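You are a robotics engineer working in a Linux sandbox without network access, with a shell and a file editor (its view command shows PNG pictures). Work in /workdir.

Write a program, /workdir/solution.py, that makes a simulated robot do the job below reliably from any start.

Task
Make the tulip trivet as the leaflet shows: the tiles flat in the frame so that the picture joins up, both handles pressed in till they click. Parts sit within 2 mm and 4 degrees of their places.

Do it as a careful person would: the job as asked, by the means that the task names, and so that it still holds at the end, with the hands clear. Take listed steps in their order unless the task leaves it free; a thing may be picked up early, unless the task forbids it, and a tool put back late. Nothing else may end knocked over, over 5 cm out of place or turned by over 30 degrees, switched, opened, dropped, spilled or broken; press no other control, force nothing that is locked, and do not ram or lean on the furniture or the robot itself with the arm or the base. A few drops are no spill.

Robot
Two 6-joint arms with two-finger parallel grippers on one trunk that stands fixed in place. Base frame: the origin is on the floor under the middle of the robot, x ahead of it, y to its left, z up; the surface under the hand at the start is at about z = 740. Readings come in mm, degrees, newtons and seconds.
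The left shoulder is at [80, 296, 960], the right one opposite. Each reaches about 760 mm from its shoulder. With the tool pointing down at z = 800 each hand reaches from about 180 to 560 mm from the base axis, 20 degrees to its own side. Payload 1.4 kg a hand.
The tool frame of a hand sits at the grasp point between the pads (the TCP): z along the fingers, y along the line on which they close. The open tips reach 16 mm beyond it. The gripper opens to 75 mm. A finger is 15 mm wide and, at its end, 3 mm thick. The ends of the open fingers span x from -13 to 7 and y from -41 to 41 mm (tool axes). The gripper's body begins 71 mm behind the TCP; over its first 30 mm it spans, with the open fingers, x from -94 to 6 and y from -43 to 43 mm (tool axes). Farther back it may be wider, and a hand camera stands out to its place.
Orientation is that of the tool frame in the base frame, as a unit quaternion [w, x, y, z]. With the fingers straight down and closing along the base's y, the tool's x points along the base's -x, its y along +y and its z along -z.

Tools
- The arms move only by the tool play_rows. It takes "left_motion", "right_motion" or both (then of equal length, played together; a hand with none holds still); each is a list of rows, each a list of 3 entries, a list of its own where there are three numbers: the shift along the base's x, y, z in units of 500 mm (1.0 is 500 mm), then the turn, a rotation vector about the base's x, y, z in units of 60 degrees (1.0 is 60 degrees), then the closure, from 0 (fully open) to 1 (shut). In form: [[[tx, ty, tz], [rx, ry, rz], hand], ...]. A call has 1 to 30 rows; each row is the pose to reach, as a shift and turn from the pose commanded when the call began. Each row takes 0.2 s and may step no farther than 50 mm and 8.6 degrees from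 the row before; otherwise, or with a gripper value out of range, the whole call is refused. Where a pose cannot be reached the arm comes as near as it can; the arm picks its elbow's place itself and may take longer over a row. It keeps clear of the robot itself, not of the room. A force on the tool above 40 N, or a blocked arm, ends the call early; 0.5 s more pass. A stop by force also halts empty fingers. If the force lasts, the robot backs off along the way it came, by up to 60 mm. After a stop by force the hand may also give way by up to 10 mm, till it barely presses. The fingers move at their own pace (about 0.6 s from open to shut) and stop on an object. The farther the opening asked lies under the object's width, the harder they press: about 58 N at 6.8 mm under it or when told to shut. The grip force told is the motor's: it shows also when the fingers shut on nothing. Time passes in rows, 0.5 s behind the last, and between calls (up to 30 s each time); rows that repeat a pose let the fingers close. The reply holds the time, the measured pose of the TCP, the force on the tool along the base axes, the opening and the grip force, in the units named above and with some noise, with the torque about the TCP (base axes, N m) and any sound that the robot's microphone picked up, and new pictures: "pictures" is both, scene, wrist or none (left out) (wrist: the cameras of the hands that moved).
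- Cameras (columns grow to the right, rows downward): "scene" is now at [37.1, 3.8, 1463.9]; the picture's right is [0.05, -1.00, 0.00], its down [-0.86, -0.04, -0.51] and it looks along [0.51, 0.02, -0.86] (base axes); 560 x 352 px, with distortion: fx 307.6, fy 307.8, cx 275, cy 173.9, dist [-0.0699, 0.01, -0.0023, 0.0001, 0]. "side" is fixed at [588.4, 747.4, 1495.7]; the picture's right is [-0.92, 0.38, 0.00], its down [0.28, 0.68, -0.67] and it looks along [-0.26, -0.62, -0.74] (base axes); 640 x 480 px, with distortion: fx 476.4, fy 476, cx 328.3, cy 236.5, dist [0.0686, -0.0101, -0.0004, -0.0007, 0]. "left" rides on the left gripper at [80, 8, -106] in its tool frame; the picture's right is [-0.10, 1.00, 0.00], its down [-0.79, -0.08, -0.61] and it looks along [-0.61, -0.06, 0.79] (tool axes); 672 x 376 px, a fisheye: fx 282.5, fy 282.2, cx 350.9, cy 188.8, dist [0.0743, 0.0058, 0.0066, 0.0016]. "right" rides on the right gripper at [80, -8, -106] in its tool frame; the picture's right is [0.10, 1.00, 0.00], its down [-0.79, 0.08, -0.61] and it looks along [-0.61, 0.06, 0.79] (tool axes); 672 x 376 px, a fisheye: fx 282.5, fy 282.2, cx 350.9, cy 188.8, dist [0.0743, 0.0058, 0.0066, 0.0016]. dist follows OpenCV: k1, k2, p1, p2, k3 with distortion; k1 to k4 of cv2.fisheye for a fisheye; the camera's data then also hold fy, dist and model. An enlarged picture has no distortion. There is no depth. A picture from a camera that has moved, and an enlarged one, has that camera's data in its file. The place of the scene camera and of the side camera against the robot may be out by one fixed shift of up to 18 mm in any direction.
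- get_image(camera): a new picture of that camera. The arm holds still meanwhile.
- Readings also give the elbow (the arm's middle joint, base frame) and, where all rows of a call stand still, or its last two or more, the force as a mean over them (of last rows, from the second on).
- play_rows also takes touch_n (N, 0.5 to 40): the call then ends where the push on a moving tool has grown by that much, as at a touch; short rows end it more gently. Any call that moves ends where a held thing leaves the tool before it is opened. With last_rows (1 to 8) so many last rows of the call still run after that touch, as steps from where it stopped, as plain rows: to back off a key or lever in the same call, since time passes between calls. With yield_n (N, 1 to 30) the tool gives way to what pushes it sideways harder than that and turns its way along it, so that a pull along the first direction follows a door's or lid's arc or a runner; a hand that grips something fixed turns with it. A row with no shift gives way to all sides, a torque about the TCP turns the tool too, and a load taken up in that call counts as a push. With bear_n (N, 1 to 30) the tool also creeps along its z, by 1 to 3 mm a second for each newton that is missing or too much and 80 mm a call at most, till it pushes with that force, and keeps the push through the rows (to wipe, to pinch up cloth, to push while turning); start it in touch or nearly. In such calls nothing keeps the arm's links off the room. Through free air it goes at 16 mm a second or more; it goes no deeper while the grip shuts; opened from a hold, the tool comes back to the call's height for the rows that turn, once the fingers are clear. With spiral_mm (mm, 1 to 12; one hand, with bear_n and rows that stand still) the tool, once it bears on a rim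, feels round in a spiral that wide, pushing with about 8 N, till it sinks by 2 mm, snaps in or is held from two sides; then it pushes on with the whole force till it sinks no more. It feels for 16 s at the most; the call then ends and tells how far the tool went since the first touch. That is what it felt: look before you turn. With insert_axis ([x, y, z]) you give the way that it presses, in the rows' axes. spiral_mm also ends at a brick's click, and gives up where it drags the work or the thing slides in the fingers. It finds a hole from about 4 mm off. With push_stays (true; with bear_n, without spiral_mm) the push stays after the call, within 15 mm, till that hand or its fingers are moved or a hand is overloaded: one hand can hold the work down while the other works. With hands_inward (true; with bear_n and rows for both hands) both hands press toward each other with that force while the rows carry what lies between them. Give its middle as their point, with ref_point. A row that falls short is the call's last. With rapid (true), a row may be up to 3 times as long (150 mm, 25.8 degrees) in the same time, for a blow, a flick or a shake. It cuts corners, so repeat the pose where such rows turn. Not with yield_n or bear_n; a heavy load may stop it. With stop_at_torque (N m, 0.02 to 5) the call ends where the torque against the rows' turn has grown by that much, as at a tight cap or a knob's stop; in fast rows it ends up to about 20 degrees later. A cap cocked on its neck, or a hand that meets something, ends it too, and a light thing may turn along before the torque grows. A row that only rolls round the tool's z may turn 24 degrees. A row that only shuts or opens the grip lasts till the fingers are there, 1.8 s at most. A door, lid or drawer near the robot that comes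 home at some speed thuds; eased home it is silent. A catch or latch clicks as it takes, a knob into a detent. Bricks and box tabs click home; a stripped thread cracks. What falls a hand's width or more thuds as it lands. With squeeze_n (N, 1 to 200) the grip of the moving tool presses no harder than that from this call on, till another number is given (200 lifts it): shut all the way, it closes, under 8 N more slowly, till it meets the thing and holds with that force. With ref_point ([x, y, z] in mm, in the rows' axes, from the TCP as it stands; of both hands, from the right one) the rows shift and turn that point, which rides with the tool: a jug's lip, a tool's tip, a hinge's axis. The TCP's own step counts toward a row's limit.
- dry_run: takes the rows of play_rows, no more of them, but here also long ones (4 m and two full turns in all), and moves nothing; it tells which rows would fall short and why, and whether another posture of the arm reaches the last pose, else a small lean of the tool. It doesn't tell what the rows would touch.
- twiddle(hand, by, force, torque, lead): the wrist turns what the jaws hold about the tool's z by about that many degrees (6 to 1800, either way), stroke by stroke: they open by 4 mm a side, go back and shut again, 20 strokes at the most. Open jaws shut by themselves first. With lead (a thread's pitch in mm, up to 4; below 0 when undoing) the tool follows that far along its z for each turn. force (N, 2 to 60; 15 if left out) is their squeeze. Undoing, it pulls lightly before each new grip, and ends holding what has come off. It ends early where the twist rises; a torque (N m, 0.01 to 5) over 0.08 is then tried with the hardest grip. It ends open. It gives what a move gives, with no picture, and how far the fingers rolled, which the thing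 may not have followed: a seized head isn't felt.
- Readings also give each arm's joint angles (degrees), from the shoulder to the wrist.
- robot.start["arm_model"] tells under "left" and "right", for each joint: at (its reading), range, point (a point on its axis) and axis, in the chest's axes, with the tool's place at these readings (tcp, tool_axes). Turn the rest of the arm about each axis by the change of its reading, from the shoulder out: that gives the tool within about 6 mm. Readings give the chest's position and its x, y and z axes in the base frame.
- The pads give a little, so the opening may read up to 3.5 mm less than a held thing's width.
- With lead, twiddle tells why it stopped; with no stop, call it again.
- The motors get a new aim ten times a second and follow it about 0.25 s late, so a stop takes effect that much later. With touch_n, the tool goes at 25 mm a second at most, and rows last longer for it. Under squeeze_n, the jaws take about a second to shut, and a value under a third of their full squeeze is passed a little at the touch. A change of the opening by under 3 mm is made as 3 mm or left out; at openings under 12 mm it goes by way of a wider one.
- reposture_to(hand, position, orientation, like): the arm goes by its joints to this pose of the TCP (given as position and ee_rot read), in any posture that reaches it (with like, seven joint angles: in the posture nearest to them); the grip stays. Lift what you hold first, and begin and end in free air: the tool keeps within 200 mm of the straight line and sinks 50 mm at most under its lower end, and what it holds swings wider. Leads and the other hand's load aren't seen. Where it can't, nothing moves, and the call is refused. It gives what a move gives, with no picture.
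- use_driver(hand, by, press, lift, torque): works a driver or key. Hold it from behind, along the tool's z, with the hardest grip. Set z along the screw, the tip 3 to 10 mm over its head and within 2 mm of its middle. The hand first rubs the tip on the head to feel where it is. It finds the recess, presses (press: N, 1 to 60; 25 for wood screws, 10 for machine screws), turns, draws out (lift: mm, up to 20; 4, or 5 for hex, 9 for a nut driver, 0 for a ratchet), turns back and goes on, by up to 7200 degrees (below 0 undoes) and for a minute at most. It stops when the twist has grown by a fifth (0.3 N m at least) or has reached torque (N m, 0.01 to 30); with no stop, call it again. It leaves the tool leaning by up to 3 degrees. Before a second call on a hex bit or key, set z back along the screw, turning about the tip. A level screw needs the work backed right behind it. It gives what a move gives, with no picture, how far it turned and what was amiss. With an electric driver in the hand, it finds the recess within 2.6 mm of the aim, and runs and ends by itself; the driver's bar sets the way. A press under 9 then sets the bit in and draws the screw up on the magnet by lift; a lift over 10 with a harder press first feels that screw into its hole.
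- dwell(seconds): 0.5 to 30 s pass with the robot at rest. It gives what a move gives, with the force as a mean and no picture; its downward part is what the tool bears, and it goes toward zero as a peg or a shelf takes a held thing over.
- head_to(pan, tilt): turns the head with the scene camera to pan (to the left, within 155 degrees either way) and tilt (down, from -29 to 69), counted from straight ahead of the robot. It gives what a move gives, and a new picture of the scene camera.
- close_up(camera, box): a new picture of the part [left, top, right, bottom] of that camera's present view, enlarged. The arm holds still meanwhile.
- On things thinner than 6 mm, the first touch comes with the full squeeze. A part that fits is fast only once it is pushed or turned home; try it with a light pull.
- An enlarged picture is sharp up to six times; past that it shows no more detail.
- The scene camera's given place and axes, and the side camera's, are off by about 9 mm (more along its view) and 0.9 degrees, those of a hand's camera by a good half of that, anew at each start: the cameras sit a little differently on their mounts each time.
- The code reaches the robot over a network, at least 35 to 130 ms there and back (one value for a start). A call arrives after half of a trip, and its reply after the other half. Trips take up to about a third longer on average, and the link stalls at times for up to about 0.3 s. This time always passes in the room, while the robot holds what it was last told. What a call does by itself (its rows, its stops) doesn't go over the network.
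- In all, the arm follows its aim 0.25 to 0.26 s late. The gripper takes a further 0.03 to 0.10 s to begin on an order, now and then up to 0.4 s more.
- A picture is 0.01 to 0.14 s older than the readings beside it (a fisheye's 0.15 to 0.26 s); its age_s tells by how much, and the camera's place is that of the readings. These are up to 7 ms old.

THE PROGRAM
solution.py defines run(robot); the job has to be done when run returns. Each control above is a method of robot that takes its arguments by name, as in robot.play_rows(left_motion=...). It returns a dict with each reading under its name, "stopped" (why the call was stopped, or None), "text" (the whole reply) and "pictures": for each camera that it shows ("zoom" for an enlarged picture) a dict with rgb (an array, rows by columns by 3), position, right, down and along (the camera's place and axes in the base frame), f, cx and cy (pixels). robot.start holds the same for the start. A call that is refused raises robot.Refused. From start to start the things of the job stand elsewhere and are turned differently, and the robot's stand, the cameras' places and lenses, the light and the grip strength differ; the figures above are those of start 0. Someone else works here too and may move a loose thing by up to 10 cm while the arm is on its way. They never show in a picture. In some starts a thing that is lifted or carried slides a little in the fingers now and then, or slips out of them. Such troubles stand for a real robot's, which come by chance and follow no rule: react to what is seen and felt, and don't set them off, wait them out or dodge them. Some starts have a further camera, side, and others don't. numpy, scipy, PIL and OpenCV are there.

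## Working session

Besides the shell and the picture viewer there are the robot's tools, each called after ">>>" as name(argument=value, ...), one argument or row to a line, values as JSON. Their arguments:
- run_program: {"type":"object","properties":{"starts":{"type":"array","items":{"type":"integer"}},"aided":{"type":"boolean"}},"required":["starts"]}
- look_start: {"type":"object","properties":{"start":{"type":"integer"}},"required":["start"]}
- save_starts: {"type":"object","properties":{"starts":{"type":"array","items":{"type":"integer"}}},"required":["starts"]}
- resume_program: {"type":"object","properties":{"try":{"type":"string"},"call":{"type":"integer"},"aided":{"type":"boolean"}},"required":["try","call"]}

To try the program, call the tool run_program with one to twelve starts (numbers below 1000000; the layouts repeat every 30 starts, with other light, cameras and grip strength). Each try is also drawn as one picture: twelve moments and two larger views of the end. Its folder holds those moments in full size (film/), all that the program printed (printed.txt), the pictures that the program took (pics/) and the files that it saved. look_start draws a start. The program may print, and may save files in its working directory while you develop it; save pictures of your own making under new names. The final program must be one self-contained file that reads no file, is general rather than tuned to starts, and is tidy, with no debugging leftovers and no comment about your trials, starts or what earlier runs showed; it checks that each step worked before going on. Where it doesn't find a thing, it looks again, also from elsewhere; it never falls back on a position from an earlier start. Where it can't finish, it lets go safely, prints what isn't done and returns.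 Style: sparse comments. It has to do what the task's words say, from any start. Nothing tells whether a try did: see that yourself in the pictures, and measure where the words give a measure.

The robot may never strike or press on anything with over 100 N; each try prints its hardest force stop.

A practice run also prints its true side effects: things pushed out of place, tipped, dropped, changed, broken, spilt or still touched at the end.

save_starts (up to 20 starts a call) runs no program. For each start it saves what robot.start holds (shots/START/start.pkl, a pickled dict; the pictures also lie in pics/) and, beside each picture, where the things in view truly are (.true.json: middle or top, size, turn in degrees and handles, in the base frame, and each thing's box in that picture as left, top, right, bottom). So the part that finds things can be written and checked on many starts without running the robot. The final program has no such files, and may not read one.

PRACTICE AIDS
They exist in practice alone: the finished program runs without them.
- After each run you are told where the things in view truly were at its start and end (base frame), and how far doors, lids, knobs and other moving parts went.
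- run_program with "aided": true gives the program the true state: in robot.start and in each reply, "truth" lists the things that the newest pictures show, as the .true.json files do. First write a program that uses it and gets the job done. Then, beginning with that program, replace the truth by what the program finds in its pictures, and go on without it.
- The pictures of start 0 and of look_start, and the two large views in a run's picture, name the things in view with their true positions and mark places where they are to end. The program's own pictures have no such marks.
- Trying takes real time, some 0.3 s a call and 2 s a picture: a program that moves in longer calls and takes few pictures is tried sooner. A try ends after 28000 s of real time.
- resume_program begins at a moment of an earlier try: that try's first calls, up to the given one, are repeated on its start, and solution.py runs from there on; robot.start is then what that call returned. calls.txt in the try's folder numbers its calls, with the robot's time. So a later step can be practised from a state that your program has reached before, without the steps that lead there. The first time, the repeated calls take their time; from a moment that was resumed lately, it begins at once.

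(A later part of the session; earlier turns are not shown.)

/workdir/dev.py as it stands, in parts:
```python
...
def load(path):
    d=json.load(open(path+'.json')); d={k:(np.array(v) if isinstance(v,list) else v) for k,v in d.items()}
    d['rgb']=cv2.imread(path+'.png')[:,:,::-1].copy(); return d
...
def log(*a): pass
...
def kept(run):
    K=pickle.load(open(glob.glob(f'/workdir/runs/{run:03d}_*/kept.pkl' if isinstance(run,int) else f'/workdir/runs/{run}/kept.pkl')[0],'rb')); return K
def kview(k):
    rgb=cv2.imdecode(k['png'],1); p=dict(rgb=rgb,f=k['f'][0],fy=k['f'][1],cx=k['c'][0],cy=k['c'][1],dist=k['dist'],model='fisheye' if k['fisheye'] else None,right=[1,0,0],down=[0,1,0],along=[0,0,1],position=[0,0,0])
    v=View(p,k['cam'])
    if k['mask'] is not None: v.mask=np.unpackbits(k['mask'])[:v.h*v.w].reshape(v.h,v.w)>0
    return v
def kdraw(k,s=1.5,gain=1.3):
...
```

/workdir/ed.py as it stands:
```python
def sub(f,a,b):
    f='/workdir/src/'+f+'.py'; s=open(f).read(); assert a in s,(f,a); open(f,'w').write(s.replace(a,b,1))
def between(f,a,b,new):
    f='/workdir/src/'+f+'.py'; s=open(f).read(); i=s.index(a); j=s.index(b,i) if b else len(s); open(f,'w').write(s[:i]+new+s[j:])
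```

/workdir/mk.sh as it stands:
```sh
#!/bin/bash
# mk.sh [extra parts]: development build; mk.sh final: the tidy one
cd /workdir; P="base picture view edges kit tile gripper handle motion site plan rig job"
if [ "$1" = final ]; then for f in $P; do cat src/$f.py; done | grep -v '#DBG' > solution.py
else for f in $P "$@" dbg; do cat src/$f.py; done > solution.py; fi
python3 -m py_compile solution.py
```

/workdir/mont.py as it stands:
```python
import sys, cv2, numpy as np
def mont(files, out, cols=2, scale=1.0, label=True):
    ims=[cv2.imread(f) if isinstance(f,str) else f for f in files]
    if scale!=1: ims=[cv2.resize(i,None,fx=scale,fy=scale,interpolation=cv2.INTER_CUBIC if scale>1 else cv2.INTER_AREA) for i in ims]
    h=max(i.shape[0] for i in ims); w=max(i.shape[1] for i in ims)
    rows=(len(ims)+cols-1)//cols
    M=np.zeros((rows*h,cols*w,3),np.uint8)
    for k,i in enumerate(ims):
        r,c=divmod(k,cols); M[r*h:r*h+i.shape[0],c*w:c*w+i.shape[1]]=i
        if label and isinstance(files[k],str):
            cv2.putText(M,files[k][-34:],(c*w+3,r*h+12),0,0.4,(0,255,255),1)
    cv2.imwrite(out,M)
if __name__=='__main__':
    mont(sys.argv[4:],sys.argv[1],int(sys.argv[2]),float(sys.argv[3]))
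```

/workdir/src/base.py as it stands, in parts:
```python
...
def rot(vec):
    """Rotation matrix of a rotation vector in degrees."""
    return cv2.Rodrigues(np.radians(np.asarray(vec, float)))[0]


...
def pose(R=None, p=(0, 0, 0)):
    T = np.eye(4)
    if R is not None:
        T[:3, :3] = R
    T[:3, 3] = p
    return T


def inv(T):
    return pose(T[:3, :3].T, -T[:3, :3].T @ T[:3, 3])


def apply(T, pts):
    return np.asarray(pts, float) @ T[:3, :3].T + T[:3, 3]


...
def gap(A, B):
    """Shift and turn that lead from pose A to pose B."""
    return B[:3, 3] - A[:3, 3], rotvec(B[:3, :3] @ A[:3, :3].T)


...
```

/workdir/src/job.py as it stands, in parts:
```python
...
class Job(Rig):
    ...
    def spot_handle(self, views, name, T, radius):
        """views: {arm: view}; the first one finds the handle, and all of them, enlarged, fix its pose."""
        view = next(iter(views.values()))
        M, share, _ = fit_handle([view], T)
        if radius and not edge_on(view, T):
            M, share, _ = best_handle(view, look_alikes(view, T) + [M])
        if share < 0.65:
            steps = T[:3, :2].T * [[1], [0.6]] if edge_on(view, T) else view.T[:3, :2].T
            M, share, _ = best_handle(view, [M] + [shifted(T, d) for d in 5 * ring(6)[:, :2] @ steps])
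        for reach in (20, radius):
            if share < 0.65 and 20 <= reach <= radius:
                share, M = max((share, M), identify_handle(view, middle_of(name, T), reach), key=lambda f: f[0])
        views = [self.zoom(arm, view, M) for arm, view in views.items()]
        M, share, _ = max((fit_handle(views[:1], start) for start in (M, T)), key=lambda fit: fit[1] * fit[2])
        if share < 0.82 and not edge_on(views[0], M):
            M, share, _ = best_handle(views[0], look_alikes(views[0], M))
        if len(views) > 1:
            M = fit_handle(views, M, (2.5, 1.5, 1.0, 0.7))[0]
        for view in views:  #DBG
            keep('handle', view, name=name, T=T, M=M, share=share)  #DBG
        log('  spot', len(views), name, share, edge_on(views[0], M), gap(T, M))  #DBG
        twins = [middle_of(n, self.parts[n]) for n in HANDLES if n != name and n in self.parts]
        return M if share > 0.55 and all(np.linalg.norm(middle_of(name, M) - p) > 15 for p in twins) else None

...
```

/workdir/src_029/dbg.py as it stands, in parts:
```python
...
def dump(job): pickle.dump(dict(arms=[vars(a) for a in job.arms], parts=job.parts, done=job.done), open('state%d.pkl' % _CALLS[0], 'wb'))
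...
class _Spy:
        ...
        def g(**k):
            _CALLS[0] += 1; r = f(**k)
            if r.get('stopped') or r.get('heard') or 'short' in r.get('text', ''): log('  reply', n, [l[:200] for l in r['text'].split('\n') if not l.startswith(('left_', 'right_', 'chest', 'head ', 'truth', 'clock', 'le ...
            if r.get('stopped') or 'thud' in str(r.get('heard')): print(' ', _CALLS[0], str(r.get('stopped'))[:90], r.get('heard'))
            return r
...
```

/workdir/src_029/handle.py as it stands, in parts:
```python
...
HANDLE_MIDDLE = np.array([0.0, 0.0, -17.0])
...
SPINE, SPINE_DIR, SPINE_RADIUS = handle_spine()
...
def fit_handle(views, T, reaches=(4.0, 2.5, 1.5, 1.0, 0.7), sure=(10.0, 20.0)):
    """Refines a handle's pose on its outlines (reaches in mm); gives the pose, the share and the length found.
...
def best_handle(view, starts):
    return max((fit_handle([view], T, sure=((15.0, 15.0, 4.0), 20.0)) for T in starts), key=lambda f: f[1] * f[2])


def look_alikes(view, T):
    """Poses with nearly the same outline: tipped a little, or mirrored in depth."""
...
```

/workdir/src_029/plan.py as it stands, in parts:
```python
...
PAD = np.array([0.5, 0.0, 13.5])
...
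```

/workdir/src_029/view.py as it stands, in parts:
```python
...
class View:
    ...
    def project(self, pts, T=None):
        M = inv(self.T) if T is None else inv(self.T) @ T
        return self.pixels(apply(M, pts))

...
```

View /workdir/v/a.png

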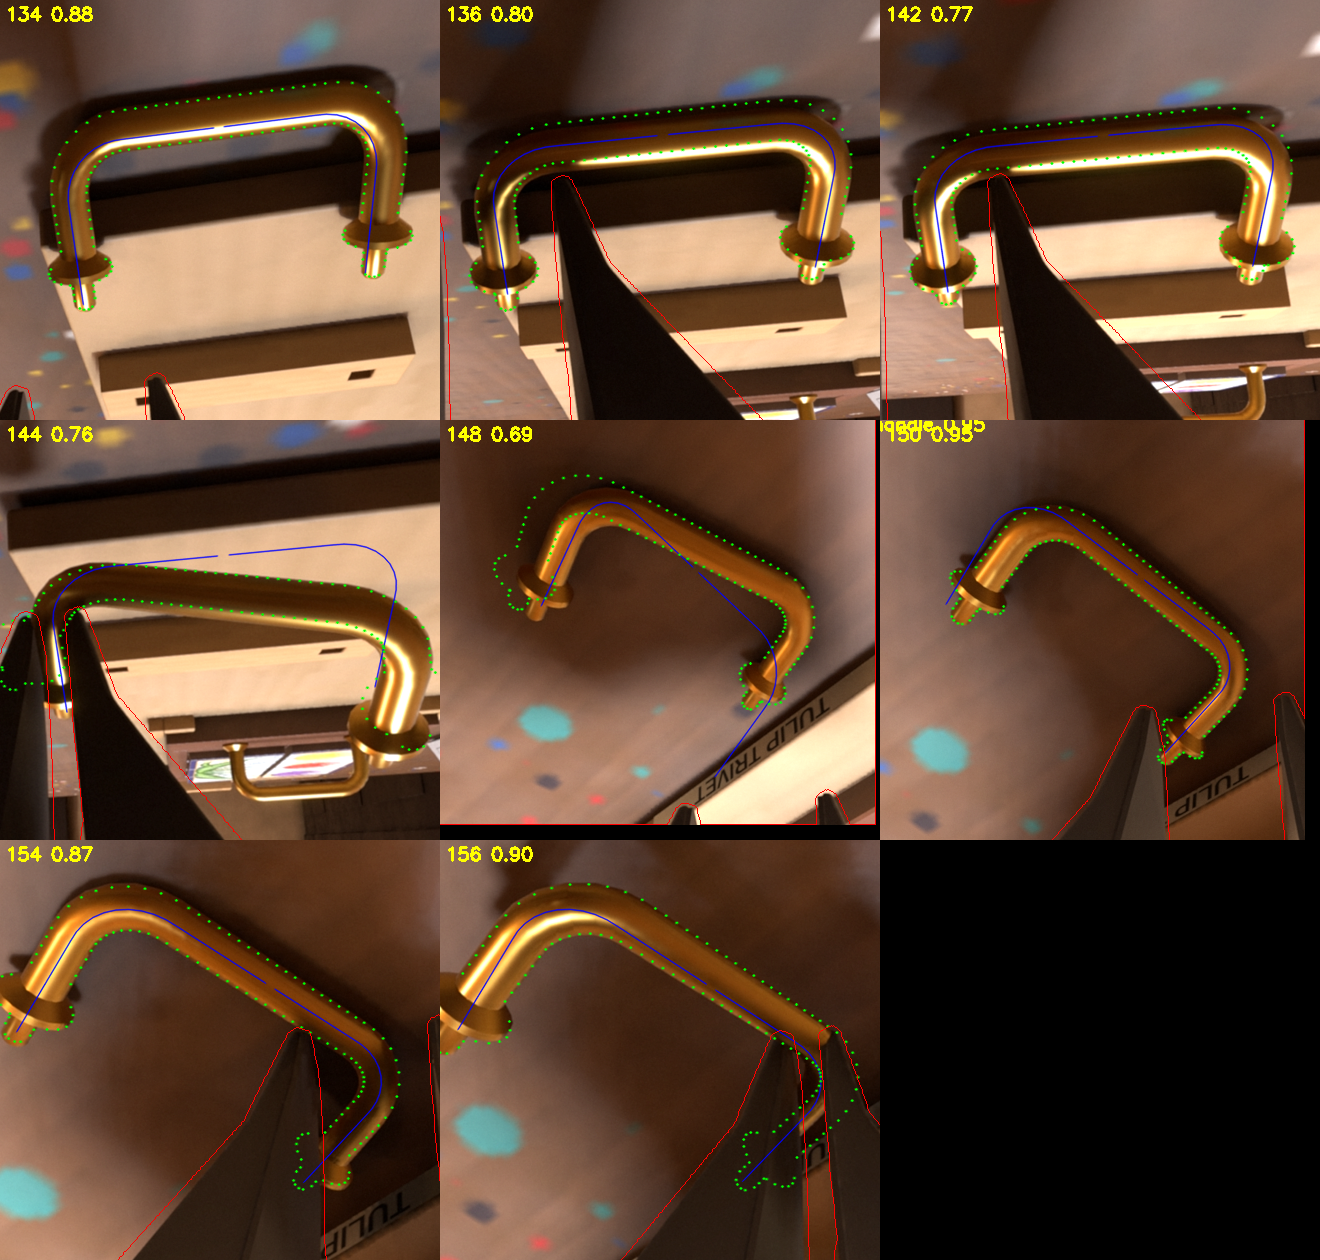

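```bash
cd /workdir; cat sk.py; cat src/handle.py
```

```text
exec(open('dev.py').read())
K=kept(sys.argv[1] if '_' in sys.argv[1] else int(sys.argv[1])); idx=list(map(int,sys.argv[2:])); ims=[]
for i in idx:
    k=K[i]
    if k['tag']=='handle':
        v=kview(k); s=2.6*282/v.f[0]; im=kdraw(k,s); c=(v.project(apply(k['T'],HANDLE_MIDDLE))*s).astype(int); im=cv2.copyMakeBorder(im,300,300,300,300,0)[c[1]+300-210:c[1]+300+210,c[0]+300-220:c[0]+300+220].copy()
        cv2.putText(im,'%d %.2f'%(i,k['share']),(5,20),0,0.6,(0,255,255),2); ims.append(im)
    else: ims.append(kdraw(k,1.0 if len(idx)>1 else 2))
mont(ims,'v/a.png',(3 if K[idx[0]]['tag']=='handle' else 2) if len(idx)>1 else 1)


# ---------------------------------------------------------------- seeing handles
# Handle axes: origin in the middle of the bar, x along it, z away from the pins.

HANDLES = ('first handle', 'second handle')
TUBE, BEND, COLLAR, COLLAR_Z, PIN, PIN_Z = 3.55, 12.0, 7.0, -28.0, 2.3, -37.5
HANDLE_MIDDLE = np.array([0.0, 0.0, -17.0])
COLLARS = np.array([[HOLE_X, 0, COLLAR_Z], [-HOLE_X, 0, COLLAR_Z]])
PIN_TIPS = np.array([[HOLE_X, 0, PIN_Z], [-HOLE_X, 0, PIN_Z]])
HANDLE_SEATS = [pose(None, [0, y, FRAME_TOP - COLLAR_Z]) for y in (HOLE_Y, -HOLE_Y)]
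FLIP = pose(rz(180))


def ring(count):
    a = np.arange(count) * 2 * np.pi / count
    return np.stack([np.cos(a), np.sin(a), 0 * a], 1)


def handle_spine():
    """Points along the middle of the tube and the pins, their tangents and radii."""
    a = np.radians(np.arange(5, 90, 10))
    half = [([x, 0, 0], [1, 0, 0], TUBE) for x in np.arange(1.0, HOLE_X - BEND, 2.0)]
    half += [([HOLE_X - BEND + BEND * s, 0, BEND * (c - 1)], [c, 0, -s], TUBE) for s, c in zip(np.sin(a), np.cos(a))]
    half += [([HOLE_X, 0, z], [0, 0, -1], TUBE) for z in np.arange(-BEND - 1, COLLAR_Z + 3.5, -2.0)]
    half += [([HOLE_X, 0, z], [0, 0, -1], PIN) for z in np.linspace(COLLAR_Z - 1, PIN_Z + PIN, 5)]
    c, t, r = (np.array(v, float) for v in zip(*half))
    return np.concatenate([c, c * [-1, 1, 1]]), np.concatenate([t, t * [-1, 1, 1]]), np.tile(r, 2)


SPINE, SPINE_DIR, SPINE_RADIUS = handle_spine()
RIMS, RIM_DIR = (COLLARS[:, None] + COLLAR * ring(20)).reshape(-1, 3), np.tile(np.cross(UP, ring(20)), (2, 1))


def handle_outline(eye):
    """Points, tangents and outward directions of the handle's silhouette."""
    across, off_rim = unit(np.cross(SPINE_DIR, SPINE - eye)), unit(np.cross(RIM_DIR, RIMS - eye))
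    pts = [SPINE + across * SPINE_RADIUS[:, None], SPINE - across * SPINE_RADIUS[:, None], RIMS, RIMS]
    outs = [across, -across, off_rim, -off_rim]
    for ball in PIN_TIPS + PIN * UP:
        side = unit(np.cross(UP, ball - eye))
        outs.append(unit(unit(np.cross(side, ball - eye)) + np.outer([-0.8, -0.25, 0.25, 0.8], side)))
        pts.append(ball + PIN * outs[-1])
    pts, outs = np.concatenate(pts), np.concatenate(outs)
    rays = unit(pts + 0.3 * outs - eye)
    spine = SPINE - eye
    clear = ((spine ** 2).sum(1) - (rays @ spine.T) ** 2 > SPINE_RADIUS ** 2).all(1)
    for c in COLLARS:
        for rise in (0.0, 1.0, 2.0, 3.0):
            hit = eye + rays * (c[2] + rise - eye[2]) / (rays[:, 2:] + 1e-9)
            clear &= np.linalg.norm((hit - c)[:, :2], axis=1) > COLLAR - 0.65 * rise
        x, y, z = (eye + rays * (rays @ (c - eye))[:, None] - c).T
        clear &= (np.abs(z - 1.5) > 1.5) | (np.hypot(x, y) > COLLAR - 0.65 * z)
    return pts[clear], unit(np.cross(outs, rays))[clear], outs[clear]


def brassiness(rgb):
    r, g, b = np.moveaxis(np.log(rgb + 6.0), -1, 0)
    return 0.3 * r + 0.7 * g - b - 1.5 * np.maximum(g - r + 0.1, 0)


def off_brass(rgb):
    tint = -np.diff(cv2.GaussianBlur(brassiness(rgb), (7, 1), 1.0), axis=1)
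    return tint if rgb.shape[1] > 22 else np.sqrt(np.maximum(tint, 0) * changing(rgb))


def edge_on(view, T):
    return abs(unit(view.T[:3, 3] - T[:3, 3]) @ T[:3, 1]) < 0.3


def fit_handle(views, T, reaches=(4.0, 2.5, 1.5, 1.0, 0.7), sure=(10.0, 20.0)):
    """Refines a handle's pose on its outlines (reaches in mm); gives the pose, the share and the length found.

    Seen only edge-on, its height and the slope of its bar hardly show; they stay as they are.
    """
    frozen = all(edge_on(view, T) for view in views)
    prior = (T, stiffness_of(*sure) + frozen * stiffness_of((99, 99, 0.03), (99, 0.03, 99), T[:3, :3]))
    for reach in reaches:
        terms, close = [], []
        for view in views:
            eye = apply(inv(T), view.T[:3, 3])
            pts, dirs, outs = handle_outline(eye)
            at = apply(T, pts)
            sunk = (pts[:, 2] < COLLAR_Z - 0.5) & (at[:, 2] < FIXED_HEIGHTS[cells(at)] + 0.5) & (T[2, 2] > 0.9)
            seen = view.sees(view.project(at)) & ~sunk
            if seen.sum() >= 20:
                scale = view.f[0] / np.linalg.norm(eye - HANDLE_MIDDLE)
                uv, nor, strength = find_edges(view, T, pts[seen], dirs[seen], outs[seen], max(1.5, reach * scale), off_brass, 0.5 * scale)
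                terms.append((view, pts[seen], uv, nor / scale, np.clip(strength / 0.04 - 0.3, 0, 1)))
                close.append(np.full(seen.sum(), max(0.55, 0.7 / scale)))
        if not terms:
            return prior[0], 0.0, 0.0
        T, misfit, _ = settle(T, terms, max(0.3, reach / 3), prior, HANDLE_MIDDLE, 3)
    found = np.concatenate([term[4] for term in terms]) * (np.abs(misfit) < np.concatenate(close))
    return T, float(found.mean()), float(2 * found.sum())


def brass_map(rgb, seen, step):
    """How likely each cell of a top view is to be thin and brass, from -1 to 1."""
    brass = brassiness(cv2.GaussianBlur(rgb, (0, 0), 0.7))
    brass = np.where(seen, brass, np.median(brass[seen])).astype(np.float32)
    brass = cv2.morphologyEx(brass, cv2.MORPH_TOPHAT, np.ones((int(10 / step) * 2 + 1,) * 2, np.uint8))
    return (np.clip(brass / 0.2 - 1.2, -1, 1) * seen).astype(np.float32)


def handle_pattern(R, sight, step, half):
    spine = (SPINE - HANDLE_MIDDLE) @ R.T
    at = (spine[:, :2] - spine[:, 2:] * sight[:2] / sight[2]) / step + half
    pattern = np.zeros((2 * half + 1,) * 2, np.float32)
    for (i, j), r in zip(at, SPINE_RADIUS):
        cv2.circle(pattern, (int(j * 4), int(i * 4)), int(r / step * 4), 1.0, -1, cv2.LINE_8, 2)
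    return pattern - 0.2 * (cv2.dilate(pattern, np.ones((5, 5), np.uint8)) - pattern)


LIES = [rx(97), rx(70), rx(125), ry(20) @ rx(95), ry(-20) @ rx(95), np.eye(3)]


def best_handle(view, starts):
    return max((fit_handle([view], T, sure=((15.0, 15.0, 4.0), 20.0)) for T in starts), key=lambda f: f[1] * f[2])


def look_alikes(view, T):
    """Poses with nearly the same outline: tipped a little, or mirrored in depth."""
    middle = apply(T, HANDLE_MIDDLE)
    sight = unit(middle - view.T[:3, 3])
    turns = [T[:3, :3] @ rot(w) for w in ((0, 0, 0), (18, 0, 0), (-18, 0, 0), (0, 0, 12), (0, 0, -12))]
    turns.append((np.eye(3) - 2 * np.outer(sight, sight)) @ T[:3, :3] @ np.diag([1, -1, 1]))
    return [pose(R, middle - R @ HANDLE_MIDDLE) for R in turns]


def identify_handle(view, point, radius, count=7):
    """(share of the outline found, pose) of the handle near a point, whichever way it lies."""
    step, half = 1.5, 34
    xs = np.arange(-half - int(radius / step), half + int(radius / step) + 1) * step
    rgb, seen = top_view(view, pose(None, point), xs, xs)
    if seen.mean() < 0.2:
        return 0.0, None
    brass, rough = brass_map(rgb, seen, step), []
    for lie in LIES:
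        tries = []
        for yaw in range(0, 360, 10):
            R = rz(yaw) @ lie
            match = cv2.matchTemplate(brass, handle_pattern(R, point - view.T[:3, 3], step, half), cv2.TM_CCORR)
            _, score, _, (j, i) = cv2.minMaxLoc(match)
            rise = 24.0 - point[2] if lie is LIES[-1] else 0.0
            sight = point - view.T[:3, 3]
            tries.append((score, pose(R, point + [xs[i + half], xs[j + half], 0] + sight * rise / sight[2] - R @ HANDLE_MIDDLE)))
        rough += sorted(tries, key=lambda t: -t[0])[:2]
    rough.sort(key=lambda t: -t[0])
    if rough[0][0] < 40:
        return 0.0, None
    best = best_handle(view, [T for _, T in rough[:count]])
    for _ in range(2):
        T, before = best[0], best[1] * best[2]
        best = max(best, best_handle(view, look_alikes(view, T)), key=lambda f: f[1] * f[2])
        if best[1] * best[2] < 1.1 * before:
            break
    return best[1], best[0]


def middle_of(name, T):
    return apply(T, HANDLE_MIDDLE if name in HANDLES else [0, 0, -TILE_THICK / 2])


def sight_gap(view, a, b):
    """How far apart two points are across the line of sight."""
    return np.linalg.norm(np.cross(unit(a - view.T[:3, 3]), b - a))


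def find_handles(views, known, count):
    """Poses of up to so many handles that the views show, other than those among the known parts."""
    z, step, half = 5.0, 2.5, 19
    image, have, xs, ys = table_map(views, z, step)
    brass = brass_map(image, have, step)
    x, y = np.meshgrid(xs, ys, indexing='ij')
    for name, T in known.items():
        if name in TILES and (name == TILES[0] or T[2, 3] < FRAME_TOP):
            brass[np.hypot(x - T[0, 3], y - T[1, 3]) < 26] = -0.5
    brass = np.pad(brass, half)
    score = np.max([cv2.matchTemplate(brass, handle_pattern(rz(yaw) @ lie, np.array([1, 0, -1.6]), step, half), cv2.TM_CCORR)
                    for yaw in range(0, 360, 15) for lie in (LIES[0], LIES[-1])], 0)
    taken, found = [T for name, T in known.items() if name in HANDLES], []
    for i, j in peaks(score + 20, 7, 21):
        point = np.array([xs[i], ys[j], z])
        share, T = identify_handle(best_view(views, point), point, 18)
        if share > 0.45 and all(sight_gap(views[0], apply(T, HANDLE_MIDDLE), apply(M, HANDLE_MIDDLE)) > 22 for M in taken):
            found.append((share, T))
            taken.append(T)
        if sum(share > 0.7 for share, _ in found) >= count:
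            break
    return sorted((T for _, T in sorted(found, key=lambda f: -f[0])[:count]), key=lambda T: abs(abs(T[1, 3]) - HOLE_Y) + abs(T[0, 3]))
```

```bash
cd /workdir; sed -n 30,80p dev.py; cat > /tmp/t.py <<'E'
exec(open('dev.py').read())
import re
from multiprocessing import Pool
def one(run):
    L=open('runs/%s/log.txt'%run).read().split('\n'); out=[]; K=None
    for i,l in enumerate(L):
        m=re.search(r'gripped (\S+)',l)
        if m and 2.5<float(m.group(1))<11:
            for l2 in L[i+1:i+5]:
                m2=re.match(r' *\d+ +(\d+) +spot 1 \w+ handle (\S+) (\w+) (.*)',l2)
                if m2:
                    out.append((run,int(m2.group(1))-1,float(m2.group(2)),m2.group(3),m2.group(4))); break
    return out
runs=[d.split('/')[1] for p in ('026','027','028','029','035') for d in sorted(glob.glob('runs/%s_*'%p))]
R=[r for run in runs for r in one(run)]
print(len(R))
for r in R:
    if r[2]<0.9 or max(abs(float(x)) for x in re.findall(r'-?\d+\.\d+',r[4])[3:])>20: print(r)
pickle.dump(R,open('/tmp/R.pkl','wb'))
E
python3 /tmp/t.py
```

```text
                if t['name']=='kit board': return pose(None,t['centre'][:2]+[753])
def survey(s,run='008'):
    L=pickle.load(open(f'/workdir/runs/{run}_start{s}/log.pkl','rb'))
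    V=[View(l['pic']) for l in L]
    K=search_kit(V[0]); K,q,_=fit_kit(V[:1],K,(8,4,2)); 
    for v in V: v.T=V[0].T
    K,q,_=fit_kit(V[:3],K,(4,2,2))
    return L,V,K,q
def world(s,run='008'):
    L,V,K,q=survey(s,run); Kt=true_kit(s)
    if Kt is None: Kt=pose(None,{6:[478,-120,753],12:[478,-20,753],15:[528,80,753]}[s%30])
    for v in V: v.T=inv(K)@v.T
    return L,V,Kt
for _f in ('rig','job'): exec(open(f'/workdir/src/{_f}.py').read())
def log(*a): pass
def keep(*a,**k): pass
def kept(run):
    K=pickle.load(open(glob.glob(f'/workdir/runs/{run:03d}_*/kept.pkl' if isinstance(run,int) else f'/workdir/runs/{run}/kept.pkl')[0],'rb')); return K
def kview(k):
    rgb=cv2.imdecode(k['png'],1); p=dict(rgb=rgb,f=k['f'][0],fy=k['f'][1],cx=k['c'][0],cy=k['c'][1],dist=k['dist'],model='fisheye' if k['fisheye'] else None,right=[1,0,0],down=[0,1,0],along=[0,0,1],position=[0,0,0])
    v=View(p,k['cam'])
    if k['mask'] is not None: v.mask=np.unpackbits(k['mask'])[:v.h*v.w].reshape(v.h,v.w)>0
    return v
def kdraw(k,s=1.5,gain=1.3):
    v=kview(k); t=k['tag']
    if t=='kit': im=draw(v,[rect(-69,69,-127,127,14),rect(-100,100,-370,370,0)]+[rect(x-27.6,x+27.6,y-27.6,y+27.6,14) for x in (-29,29) for y in (-58,0,58)],k['K'],s,gain)
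    elif t=='tile':
        im=draw(v,[rect(-27,27,-27,27,0)],k['T'],s,gain,col=(255,0,0))
        if k['M'] is not None: im=draw(v,[rect(-27,27,-27,27,0)],k['M'],s,gain,img=im)
    elif t=='handle':
        im=draw(v,[SPINE[:len(SPINE)//2],SPINE[len(SPINE)//2:]],k['T'],s,gain,col=(255,0,0))
        if k['M'] is not None: dots(im,v.project(handle_outline(apply(inv(k['M']),v.T[:3,3]))[0],k['M']),s,r=0.8)
    else: im=draw(v,[],None,s,gain)
    if v.mask is not None:
        cs,_=cv2.findContours(cv2.resize(v.mask.astype(np.uint8),im.shape[1::-1],interpolation=cv2.INTER_NEAREST),cv2.RETR_LIST,cv2.CHAIN_APPROX_SIMPLE); cv2.drawContours(im,cs,-1,(0,0,255),1)
    cv2.putText(im,'%s %.2f'%(t,k.get('share',0)),(5,20),0,0.6,(0,255,255),2); return im
def terms_img(v,K,reach=1.5,s=1.6):
    im=cv2.resize(bgr(v.rgb,1.5),None,fx=s,fy=s,interpolation=cv2.INTER_CUBIC)
    for (_,p,uv,n,w) in kit_terms(v,K,reach)[0]:
        r=((v.project(p,K)-uv)*n).sum(1)
        for a,b,c in zip(uv,r,w):
            if c>0.1: dots(im,a,s,(0,255,0) if abs(b)<1 else (0,0,255),1.2)
    return im
def arms_at(K,i):
    out=[]
    for hand in HANDS:
        k=next(k for k in K[i::-1] if k.get('arm') and k['arm']['hand']==hand and k['tag']=='kit')['arm']
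        a=Arm.__new__(Arm); a.hand=hand; a.base=k['base']; a.errors=k['errors']; a.q=k['q']; a.seen_at=k['q']; a.mount=k['mount']; a.opening=k['opening']; a.load=None; a.hold=None; a.mishaps=[]; a.parked=False; a.closure=0.0; a.bias=np.zeros(6)
        out.append(a)
    return out
def parked(a):
161
('026_start13', 180, 0.89, 'False', '[2.64 -0.33 -1.38] [2.04 -0.38 0.86]')
('026_start17', 143, 0.88, 'False', '[1.73 -0.36 3.9] [-8.7 5.1 2.05]')
('026_start17', 151, 0.87, 'False', '[1.48 -0.87 -0.69] [-1.17 1.11 0.18]')
('026_start18', 157, 0.83, 'False', '[1.19 -1.24 -0.18] [0.92 0.59 0.17]')
('026_start18', 190, 0.87, 'False', '[0.84 -1.05 -3.7] [-0.74 -1.53 -0.24]')
('026_start3', 229, 0.88, 'False', '[1.24 -0.58 -2.63] [-2.01 -0.42 -0.07]')
('027_start16', 119, 0.88, 'False', '[3.2 -0.51 -2.70] [-6.0 -1.66 -1.11]')
('027_start17', 97, 0.82, 'False', '[2.30 -1.36 3.2] [-7.7 5.6 2.58]')
('027_start19', 127, 0.88, 'False', '[-2.91 1.90 7.1] [-13.7 0.69 -4.6]')
('027_start19', 135, 0.87, 'False', '[2.96 0.02 -2.39] [0.90 1.17 1.27]')
('027_start3', 144, 0.84, 'False', '[-1.46 -4.5 -0.75] [4.1 -1.17 1.43]')
('028_start30', 95, 0.74, 'True', '[-0.17 0.72 -0.06] [-0.81 0.03 0.24]')
('028_start32', 103, 0.87, 'False', '[0.38 0.45 -0.55] [-0.57 1.32 1.02]')
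('028_start34', 185, 0.89, 'False', '[-1.78 -0.53 -0.92] [-1.62 -1.41 0.19]')
('028_start35', 105, 0.82, 'False', '[-2.32 -2.46 2.94] [1.56 13.4 -0.11]')
('028_start37', 103, 0.85, 'False', '[4.1 -1.78 0.78] [5.4 -0.55 1.06]')
('028_start38', 89, 0.64, 'False', '[1.20 0.13 9.1] [-29.8 1.79 -5.7]')
('029_start33', 118, 0.89, 'False', '[-1.11 -4.6 -0.31] [2.30 0.16 0.73]')
('029_start34', 105, 0.16, 'False', '[-2.21 2.02 10.7] [13.4 -19.1 1.28]')
('029_start34', 146, 0.88, 'False', '[-3.2 0.83 0.69] [4.6 2.28 2.85]')
('029_start34', 154, 0.88, 'False', '[0.35 0.70 -2.07] [-1.02 -1.69 -0.01]')
('029_start42', 144, 0.85, 'False', '[0.08 1.21 -1.25] [-0.75 0.21 -0.39]')
('029_start43', 160, 0.88, 'False', '[-1.89 -0.28 0.70] [-0.83 -0.60 -2.99]')
('029_start46', 138, 0.87, 'False', '[-4.0 -2.26 1.03] [-6.9 0.37 -5.3]')
('029_start46', 148, 0.84, 'False', '[3.4 -0.22 -3.6] [1.22 -0.51 -0.07]')
('029_start47', 93, 0.89, 'False', '[2.95 -0.45 5.6] [-14.3 6.6 1.98]')
('029_start48', 125, 0.69, 'False', '[1.30 -0.32 3.8] [-19.6 -11.8 -6.6]')
('029_start48', 133, 0.67, 'False', '[1.20 -0.07 5.2] [-19.7 -15.4 -6.7]')
('029_start48', 174, 0.89, 'False', '[1.62 -4.3 5.8] [7.7 16.4 5.8]')
('029_start48', 182, 0.89, 'False', '[1.81 -1.28 -3.4] [-0.16 -0.21 -0.34]')
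('029_start49', 140, 0.67, 'False', '[0.24 0.69 9.7] [-12.5 29.0 6.6]')
('029_start49', 148, 0.8, 'False', '[-0.39 1.38 -2.98] [-0.23 -0.07 0.17]')
('035_start33', 121, 0.85, 'False', '[-0.13 -2.54 -0.44] [2.47 1.18 -0.16]')
('035_start46', 132, 0.87, 'False', '[-6.7 -2.59 1.89] [-5.8 0.52 -4.9]')
('035_start46', 142, 0.84, 'False', '[2.95 -0.33 -3.1] [1.23 -0.05 -0.10]')
('035_start63', 117, 0.87, 'False', '[-1.85 -5.8 -0.01] [2.29 -0.17 0.15]')
('035_start63', 144, 0.76, 'False', '[1.76 -15.2 1.86] [-94.1 -13.7 -3.9]')
```

```bash
cd /workdir; cat > /tmp/t2.py <<'E'
exec(open('dev.py').read())
R=[r for r in pickle.load(open('/tmp/R.pkl','rb')) if r[2]<0.88]
def swung(T, point):
    P=pose(None,point)
    return [P@pose(rot(a*axis))@inv(P)@T for axis in T[:3,:3].T for a in (-28,-14,14,28)]
ims=[]
for run,i,share,_,_ in R:
    K=kept(run); k=K[i]; v=kview(k); mount=next(q['arm']['mount'] for q in K[i::-1] if q['tag']=='kit')
    tool=v.T@inv(mount); pad=apply(tool,PAD)
    off=lambda M:np.linalg.norm(apply(M,SPINE)-pad,axis=1).min()
    t=time.time()
    old=fit_handle([v],k['M'])
    M,s,n=best_handle(v,swung(k['T'],pad))
    print(run,i,'old %.2f %.0f off %.1f'%(old[1],old[2],off(k['M'])),'new %.2f %.0f off %.1f'%(s,n,off(M)),[g.round(1) for g in gap(k['M'],M)],'%.1fs'%(time.time()-t))
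    if share<0.8:
        for X in (k['M'],M):
            kk=dict(k,M=X); sc=2.6*282/v.f[0]; im=kdraw(kk,sc); c=(v.project(apply(k['T'],HANDLE_MIDDLE))*sc).astype(int); ims.append(cv2.copyMakeBorder(im,300,300,300,300,0)[c[1]+300-190:c[1]+300+190,c[0]+300-220:c[0]+300+220].copy())
mont(ims,'v/a.png',4)
E
python3 /tmp/t2.py
```

```text
026_start17 151 old 0.87 218 off 48.4 new 0.50 116 off 58.2 [array([-1.5, 13. ,  0.7]), array([-9.7, -9.8, -2.4])] 0.3s
026_start18 157 old 0.81 198 off 47.4 new 0.38 94 off 41.4 [array([ 0.1, -0.3,  7.6]), array([  2.2,   5. , -10.3])] 0.3s
026_start18 190 old 0.87 217 off 52.9 new 0.60 155 off 45.7 [array([-1.9,  6.5,  7.5]), array([-6.5,  1.7, -5. ])] 0.3s
027_start17 97 old 0.81 167 off 3.5 new 0.85 186 off 5.2 [array([-1.8,  2.2,  2.6]), array([-1.4,  0.7, -0.2])] 0.2s
027_start19 135 old 0.87 206 off 47.6 new 0.63 147 off 42.9 [array([-0.1, -4.2,  5.1]), array([4.3, 0.6, 2.6])] 0.2s
027_start3 144 old 0.82 198 off 49.4 new 0.53 137 off 49.6 [array([-1.1, -5.5,  7.1]), array([-23.2,  -9.2, -12.2])] 0.3s
028_start30 95 old 0.74 69 off 2.3 new 0.87 97 off 2.3 [array([ 3.2,  0.3, -0.2]), array([-0.4, 14. ,  0. ])] 0.2s
028_start32 103 old 0.87 226 off 48.5 new 0.47 113 off 53.8 [array([ 8.1,  7.4, -0.8]), array([-1.2, 11.8, -7.1])] 0.3s
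028_start35 105 old 0.97 206 off 0.9 new 0.98 208 off 2.4 [array([0.7, 0.9, 1.1]), array([ 1.9, -2.9,  2. ])] 0.2s
028_start37 103 old 0.99 208 off 1.5 new 0.68 164 off 7.7 [array([-4.4,  1.6,  2.6]), array([  1.9, -16.4,   9.6])] 0.3s
028_start38 89 old 0.63 143 off 5.5 new 0.95 191 off 2.3 [array([ 2.3, -0.4, -3.2]), array([16.6,  8.4,  6.2])] 0.2s
029_start34 105 old 0.16 37 off 12.2 new 0.22 54 off 3.0 [array([ -3.5,   3.5, -25.5]), array([ 9.9, 27. ,  3.6])] 0.2s
029_start42 144 old 0.85 106 off 45.7 new 0.41 60 off 42.6 [array([ -7.3, -15.3,   5.2]), array([13.2, -6.1, 11. ])] 0.2s
029_start46 138 old 0.87 194 off 3.2 new 0.81 184 off 3.6 [array([-0.3, -1.7,  4.5]), array([-1.4, -3.7, -0.3])] 0.2s
029_start46 148 old 0.84 210 off 49.2 new 0.60 157 off 44.0 [array([-2.1, -4.4,  5.9]), array([3. , 0.8, 4.2])] 0.2s
029_start48 125 old 0.66 159 off 7.9 new 0.99 210 off 2.2 [array([ 0.8,  1. , -1.2]), array([11.5, 14.5,  7.2])] 0.2s
029_start48 133 old 0.65 157 off 8.6 new 0.98 210 off 1.7 [array([ 1. ,  1.3, -1.7]), array([ 9.6, 17.5,  7.1])] 0.2s
029_start49 140 old 0.67 146 off 6.2 new 0.87 164 off 2.3 [array([-0.7,  1.6, -2.5]), array([ -2.1, -18.1,  -6.2])] 0.2s
029_start49 148 old 0.80 198 off 50.4 new 0.50 128 off 43.2 [array([-1.9, -7.7,  2. ]), array([ 3.2, -7.4, -1.9])] 0.2s
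035_start33 121 old 0.84 206 off 48.9 new 0.50 124 off 46.4 [array([-1.1,  2.4,  6.5]), array([-14.5,  -1.7,   3.6])] 0.3s
035_start46 132 old 0.87 194 off 3.2 new 0.44 90 off 4.5 [array([  8. ,   4.8, -13.5]), array([22.8,  2.2,  9.7])] 0.3s
035_start46 142 old 0.83 208 off 46.9 new 0.61 159 off 41.8 [array([-2.3, -4.6,  5.9]), array([3.3, 0.3, 4.3])] 0.3s
035_start63 117 old 0.87 210 off 47.5 new 0.42 102 off 47.9 [array([-0.9, -3.9,  5.4]), array([-16.6,  -8. ,  -8. ])] 0.2s
035_start63 144 old 0.73 169 off 7.0 new 0.75 151 off 0.3 [array([-3.6, 19.1,  6.5]), array([95.7, 11.2, 22.5])] 0.2s
```

View /workdir/v/a.png

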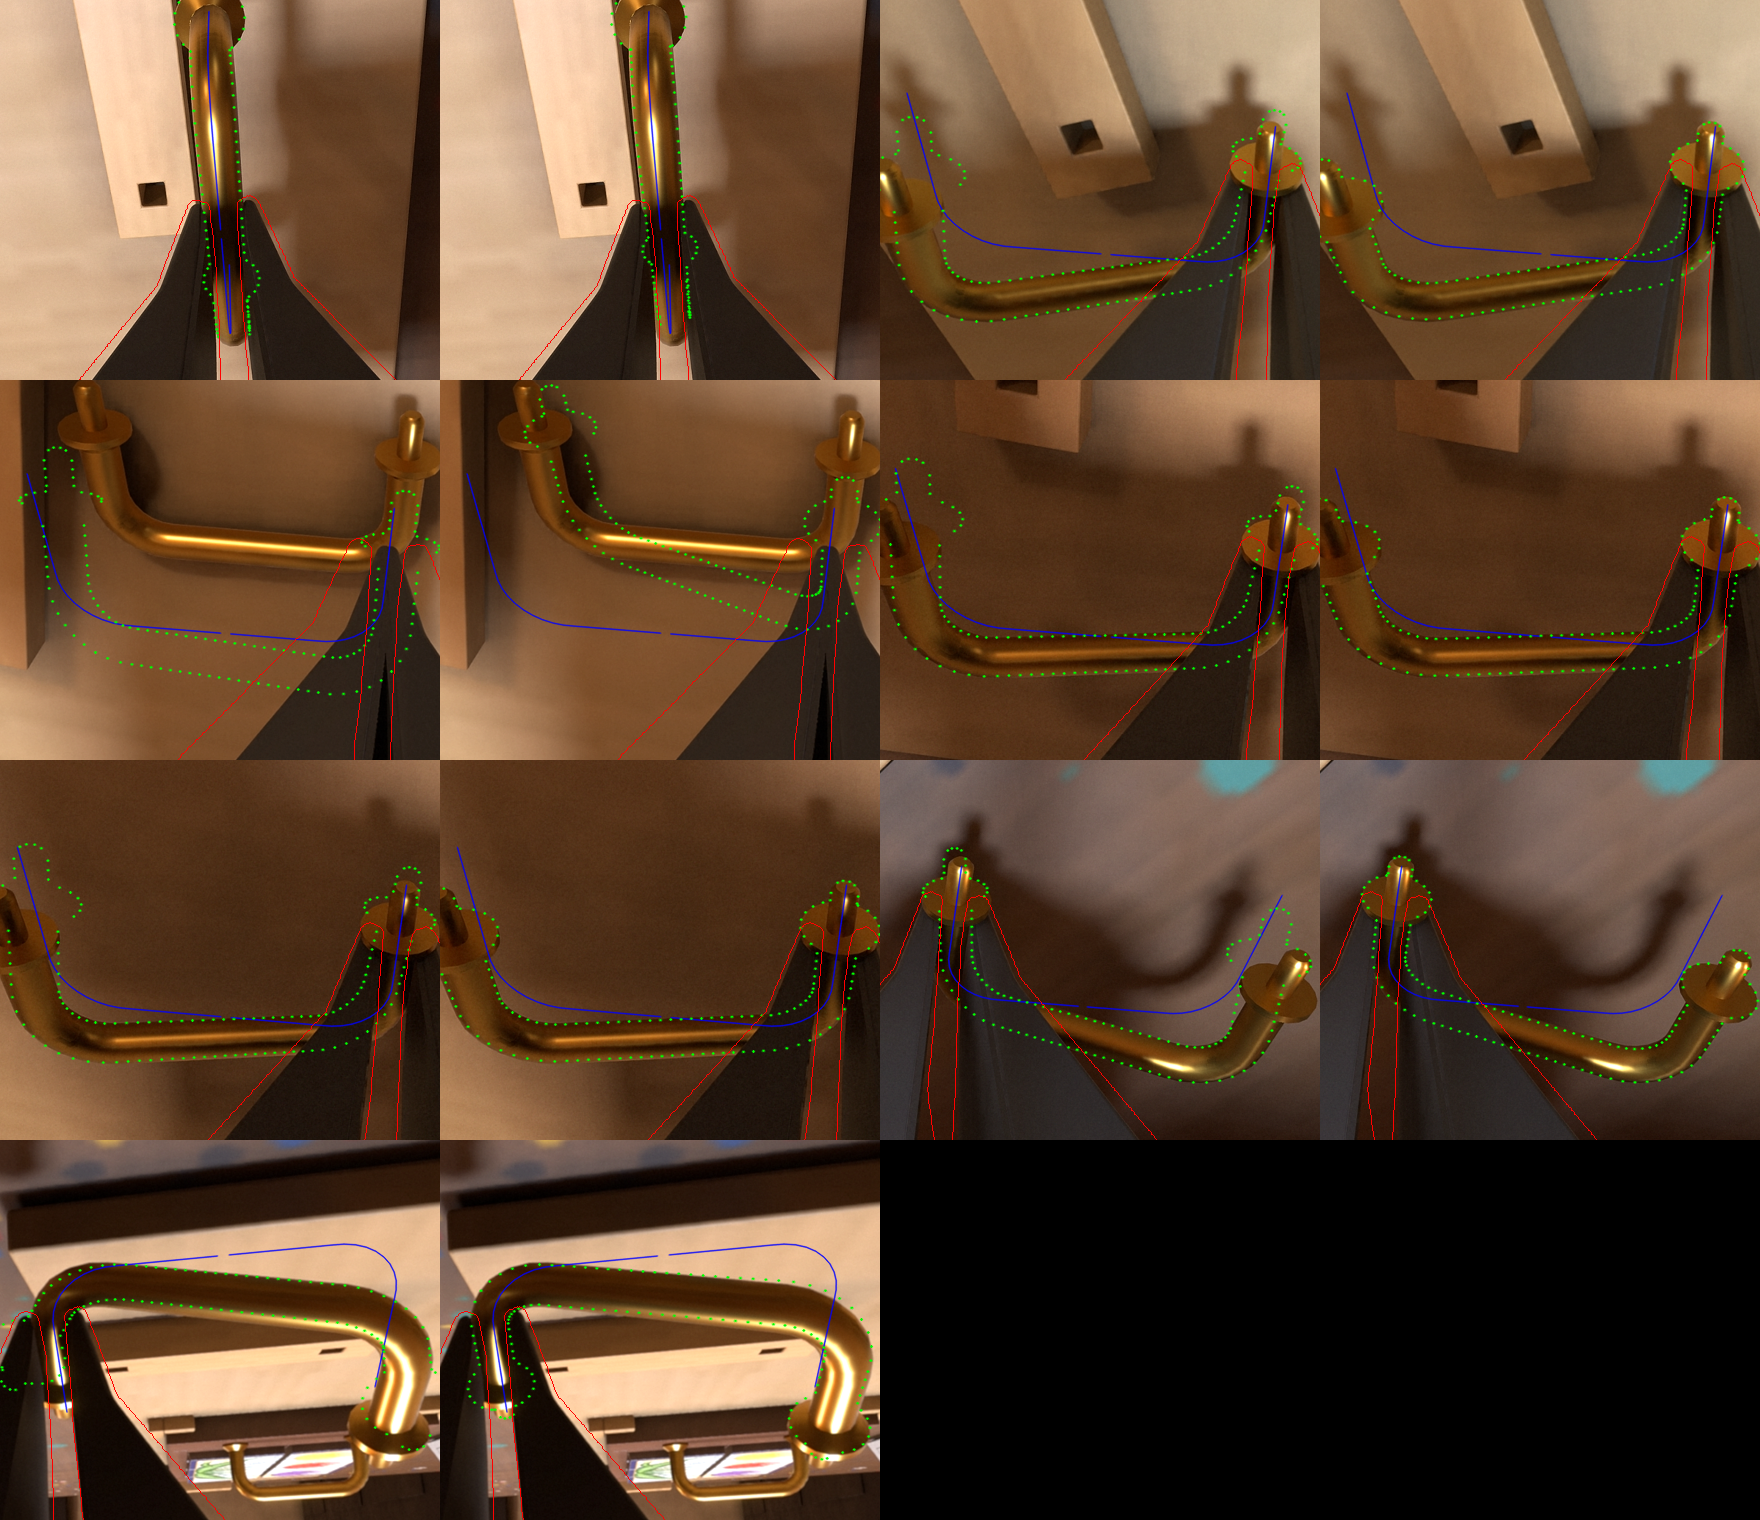

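```bash
cd /workdir; python3 - <<'E'
from ed import *
sub('handle', '''def best_handle(view, starts):
    return max((fit_handle([view], T, sure=((15.0, 15.0, 4.0), 20.0)) for T in starts), key=lambda f: f[1] * f[2])
''', '''def best_handle(view, starts, pads=()):
    """The best of the fits from these starts; a held handle has to pass between the pads."""
    def merit(fit):
        return fit[1] * fit[2] / (1 + sum(((apply(fit[0], SPINE) - pad) ** 2).sum(1).min() / 64 for pad in pads))

    return max((fit_handle([view], T, sure=((15.0, 15.0, 4.0), 20.0)) for T in starts), key=merit)


def swings(T, pads):
    """Poses that a handle may have swung to in the fingers."""
    turns = [rot(angle * axis) for axis in T[:3, :3].T for angle in (-28, -14, 14, 28)]
    return [pose(R, pad - R @ pad) @ T for pad in pads for R in turns]
''')
sub('job', '''            M, share, _ = best_handle(views[0], look_alikes(views[0], M))
''', '''            pads = [apply(arm.pose, PAD) for arm in self.arms if arm.load == name]
            M, share, _ = best_handle(views[0], look_alikes(views[0], M) + swings(T, pads), pads)
''')
E
cat > /tmp/t2.py <<'E'
exec(open('dev.py').read())
R=[r for r in pickle.load(open('/tmp/R.pkl','rb')) if r[2]<0.88]
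for run,i,share,_,_ in R:
    K=kept(run); k=K[i]; v=kview(k); mount=next(q['arm']['mount'] for q in K[i::-1] if q['tag']=='kit')
    tool=v.T@inv(mount); pad=apply(tool,PAD)
    off=lambda M:np.linalg.norm(apply(M,SPINE)-pad,axis=1).min()
    if off(k['M'])>30: continue
    M,s,n=best_handle(v,look_alikes(v,k['M'])+swings(k['T'],[pad]),[pad])
    print(run,i,'old %.2f off %.1f'%(share,off(k['M'])),'new %.2f %.0f off %.1f'%(s,n,off(M)),[g.round(1) for g in gap(k['M'],M)])
E
python3 /tmp/t2.py; ./mk.sh
```

```text
027_start17 97 old 0.82 off 3.5 new 0.84 173 off 3.5 [array([-0.,  0.,  0.]), array([-0., -0.,  0.])]
028_start30 95 old 0.74 off 2.3 new 0.87 97 off 2.3 [array([ 3.2,  0.3, -0.2]), array([-0.4, 14. ,  0. ])]
028_start35 105 old 0.82 off 0.9 new 0.98 208 off 2.4 [array([0.7, 0.9, 1.1]), array([ 1.9, -2.9,  2. ])]
028_start37 103 old 0.85 off 1.5 new 0.99 210 off 1.3 [array([-2.6, -0.1,  1.1]), array([ 0.1,  0.6, -0.7])]
028_start38 89 old 0.64 off 5.5 new 0.95 191 off 2.3 [array([ 2.3, -0.4, -3.2]), array([16.6,  8.4,  6.2])]
029_start34 105 old 0.16 off 12.2 new 0.22 54 off 3.0 [array([ -3.5,   3.5, -25.5]), array([ 9.9, 27. ,  3.6])]
029_start46 138 old 0.87 off 3.2 new 0.87 194 off 3.2 [array([ 0. ,  0. , -0.1]), array([ 0. , -0.1,  0. ])]
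029_start48 125 old 0.69 off 7.9 new 0.99 210 off 2.2 [array([ 0.8,  1. , -1.2]), array([11.5, 14.5,  7.2])]
029_start48 133 old 0.67 off 8.6 new 0.98 210 off 1.7 [array([ 1. ,  1.3, -1.7]), array([ 9.6, 17.5,  7.1])]
029_start49 140 old 0.67 off 6.2 new 0.87 164 off 2.3 [array([-0.7,  1.6, -2.5]), array([ -2.1, -18.1,  -6.2])]
035_start46 132 old 0.87 off 3.2 new 0.87 194 off 3.3 [array([-0. ,  0. ,  0.1]), array([-0. ,  0.1, -0.1])]
035_start63 144 old 0.76 off 7.0 new 0.75 151 off 0.3 [array([-3.6, 19.1,  6.5]), array([95.7, 11.2, 22.5])]
```

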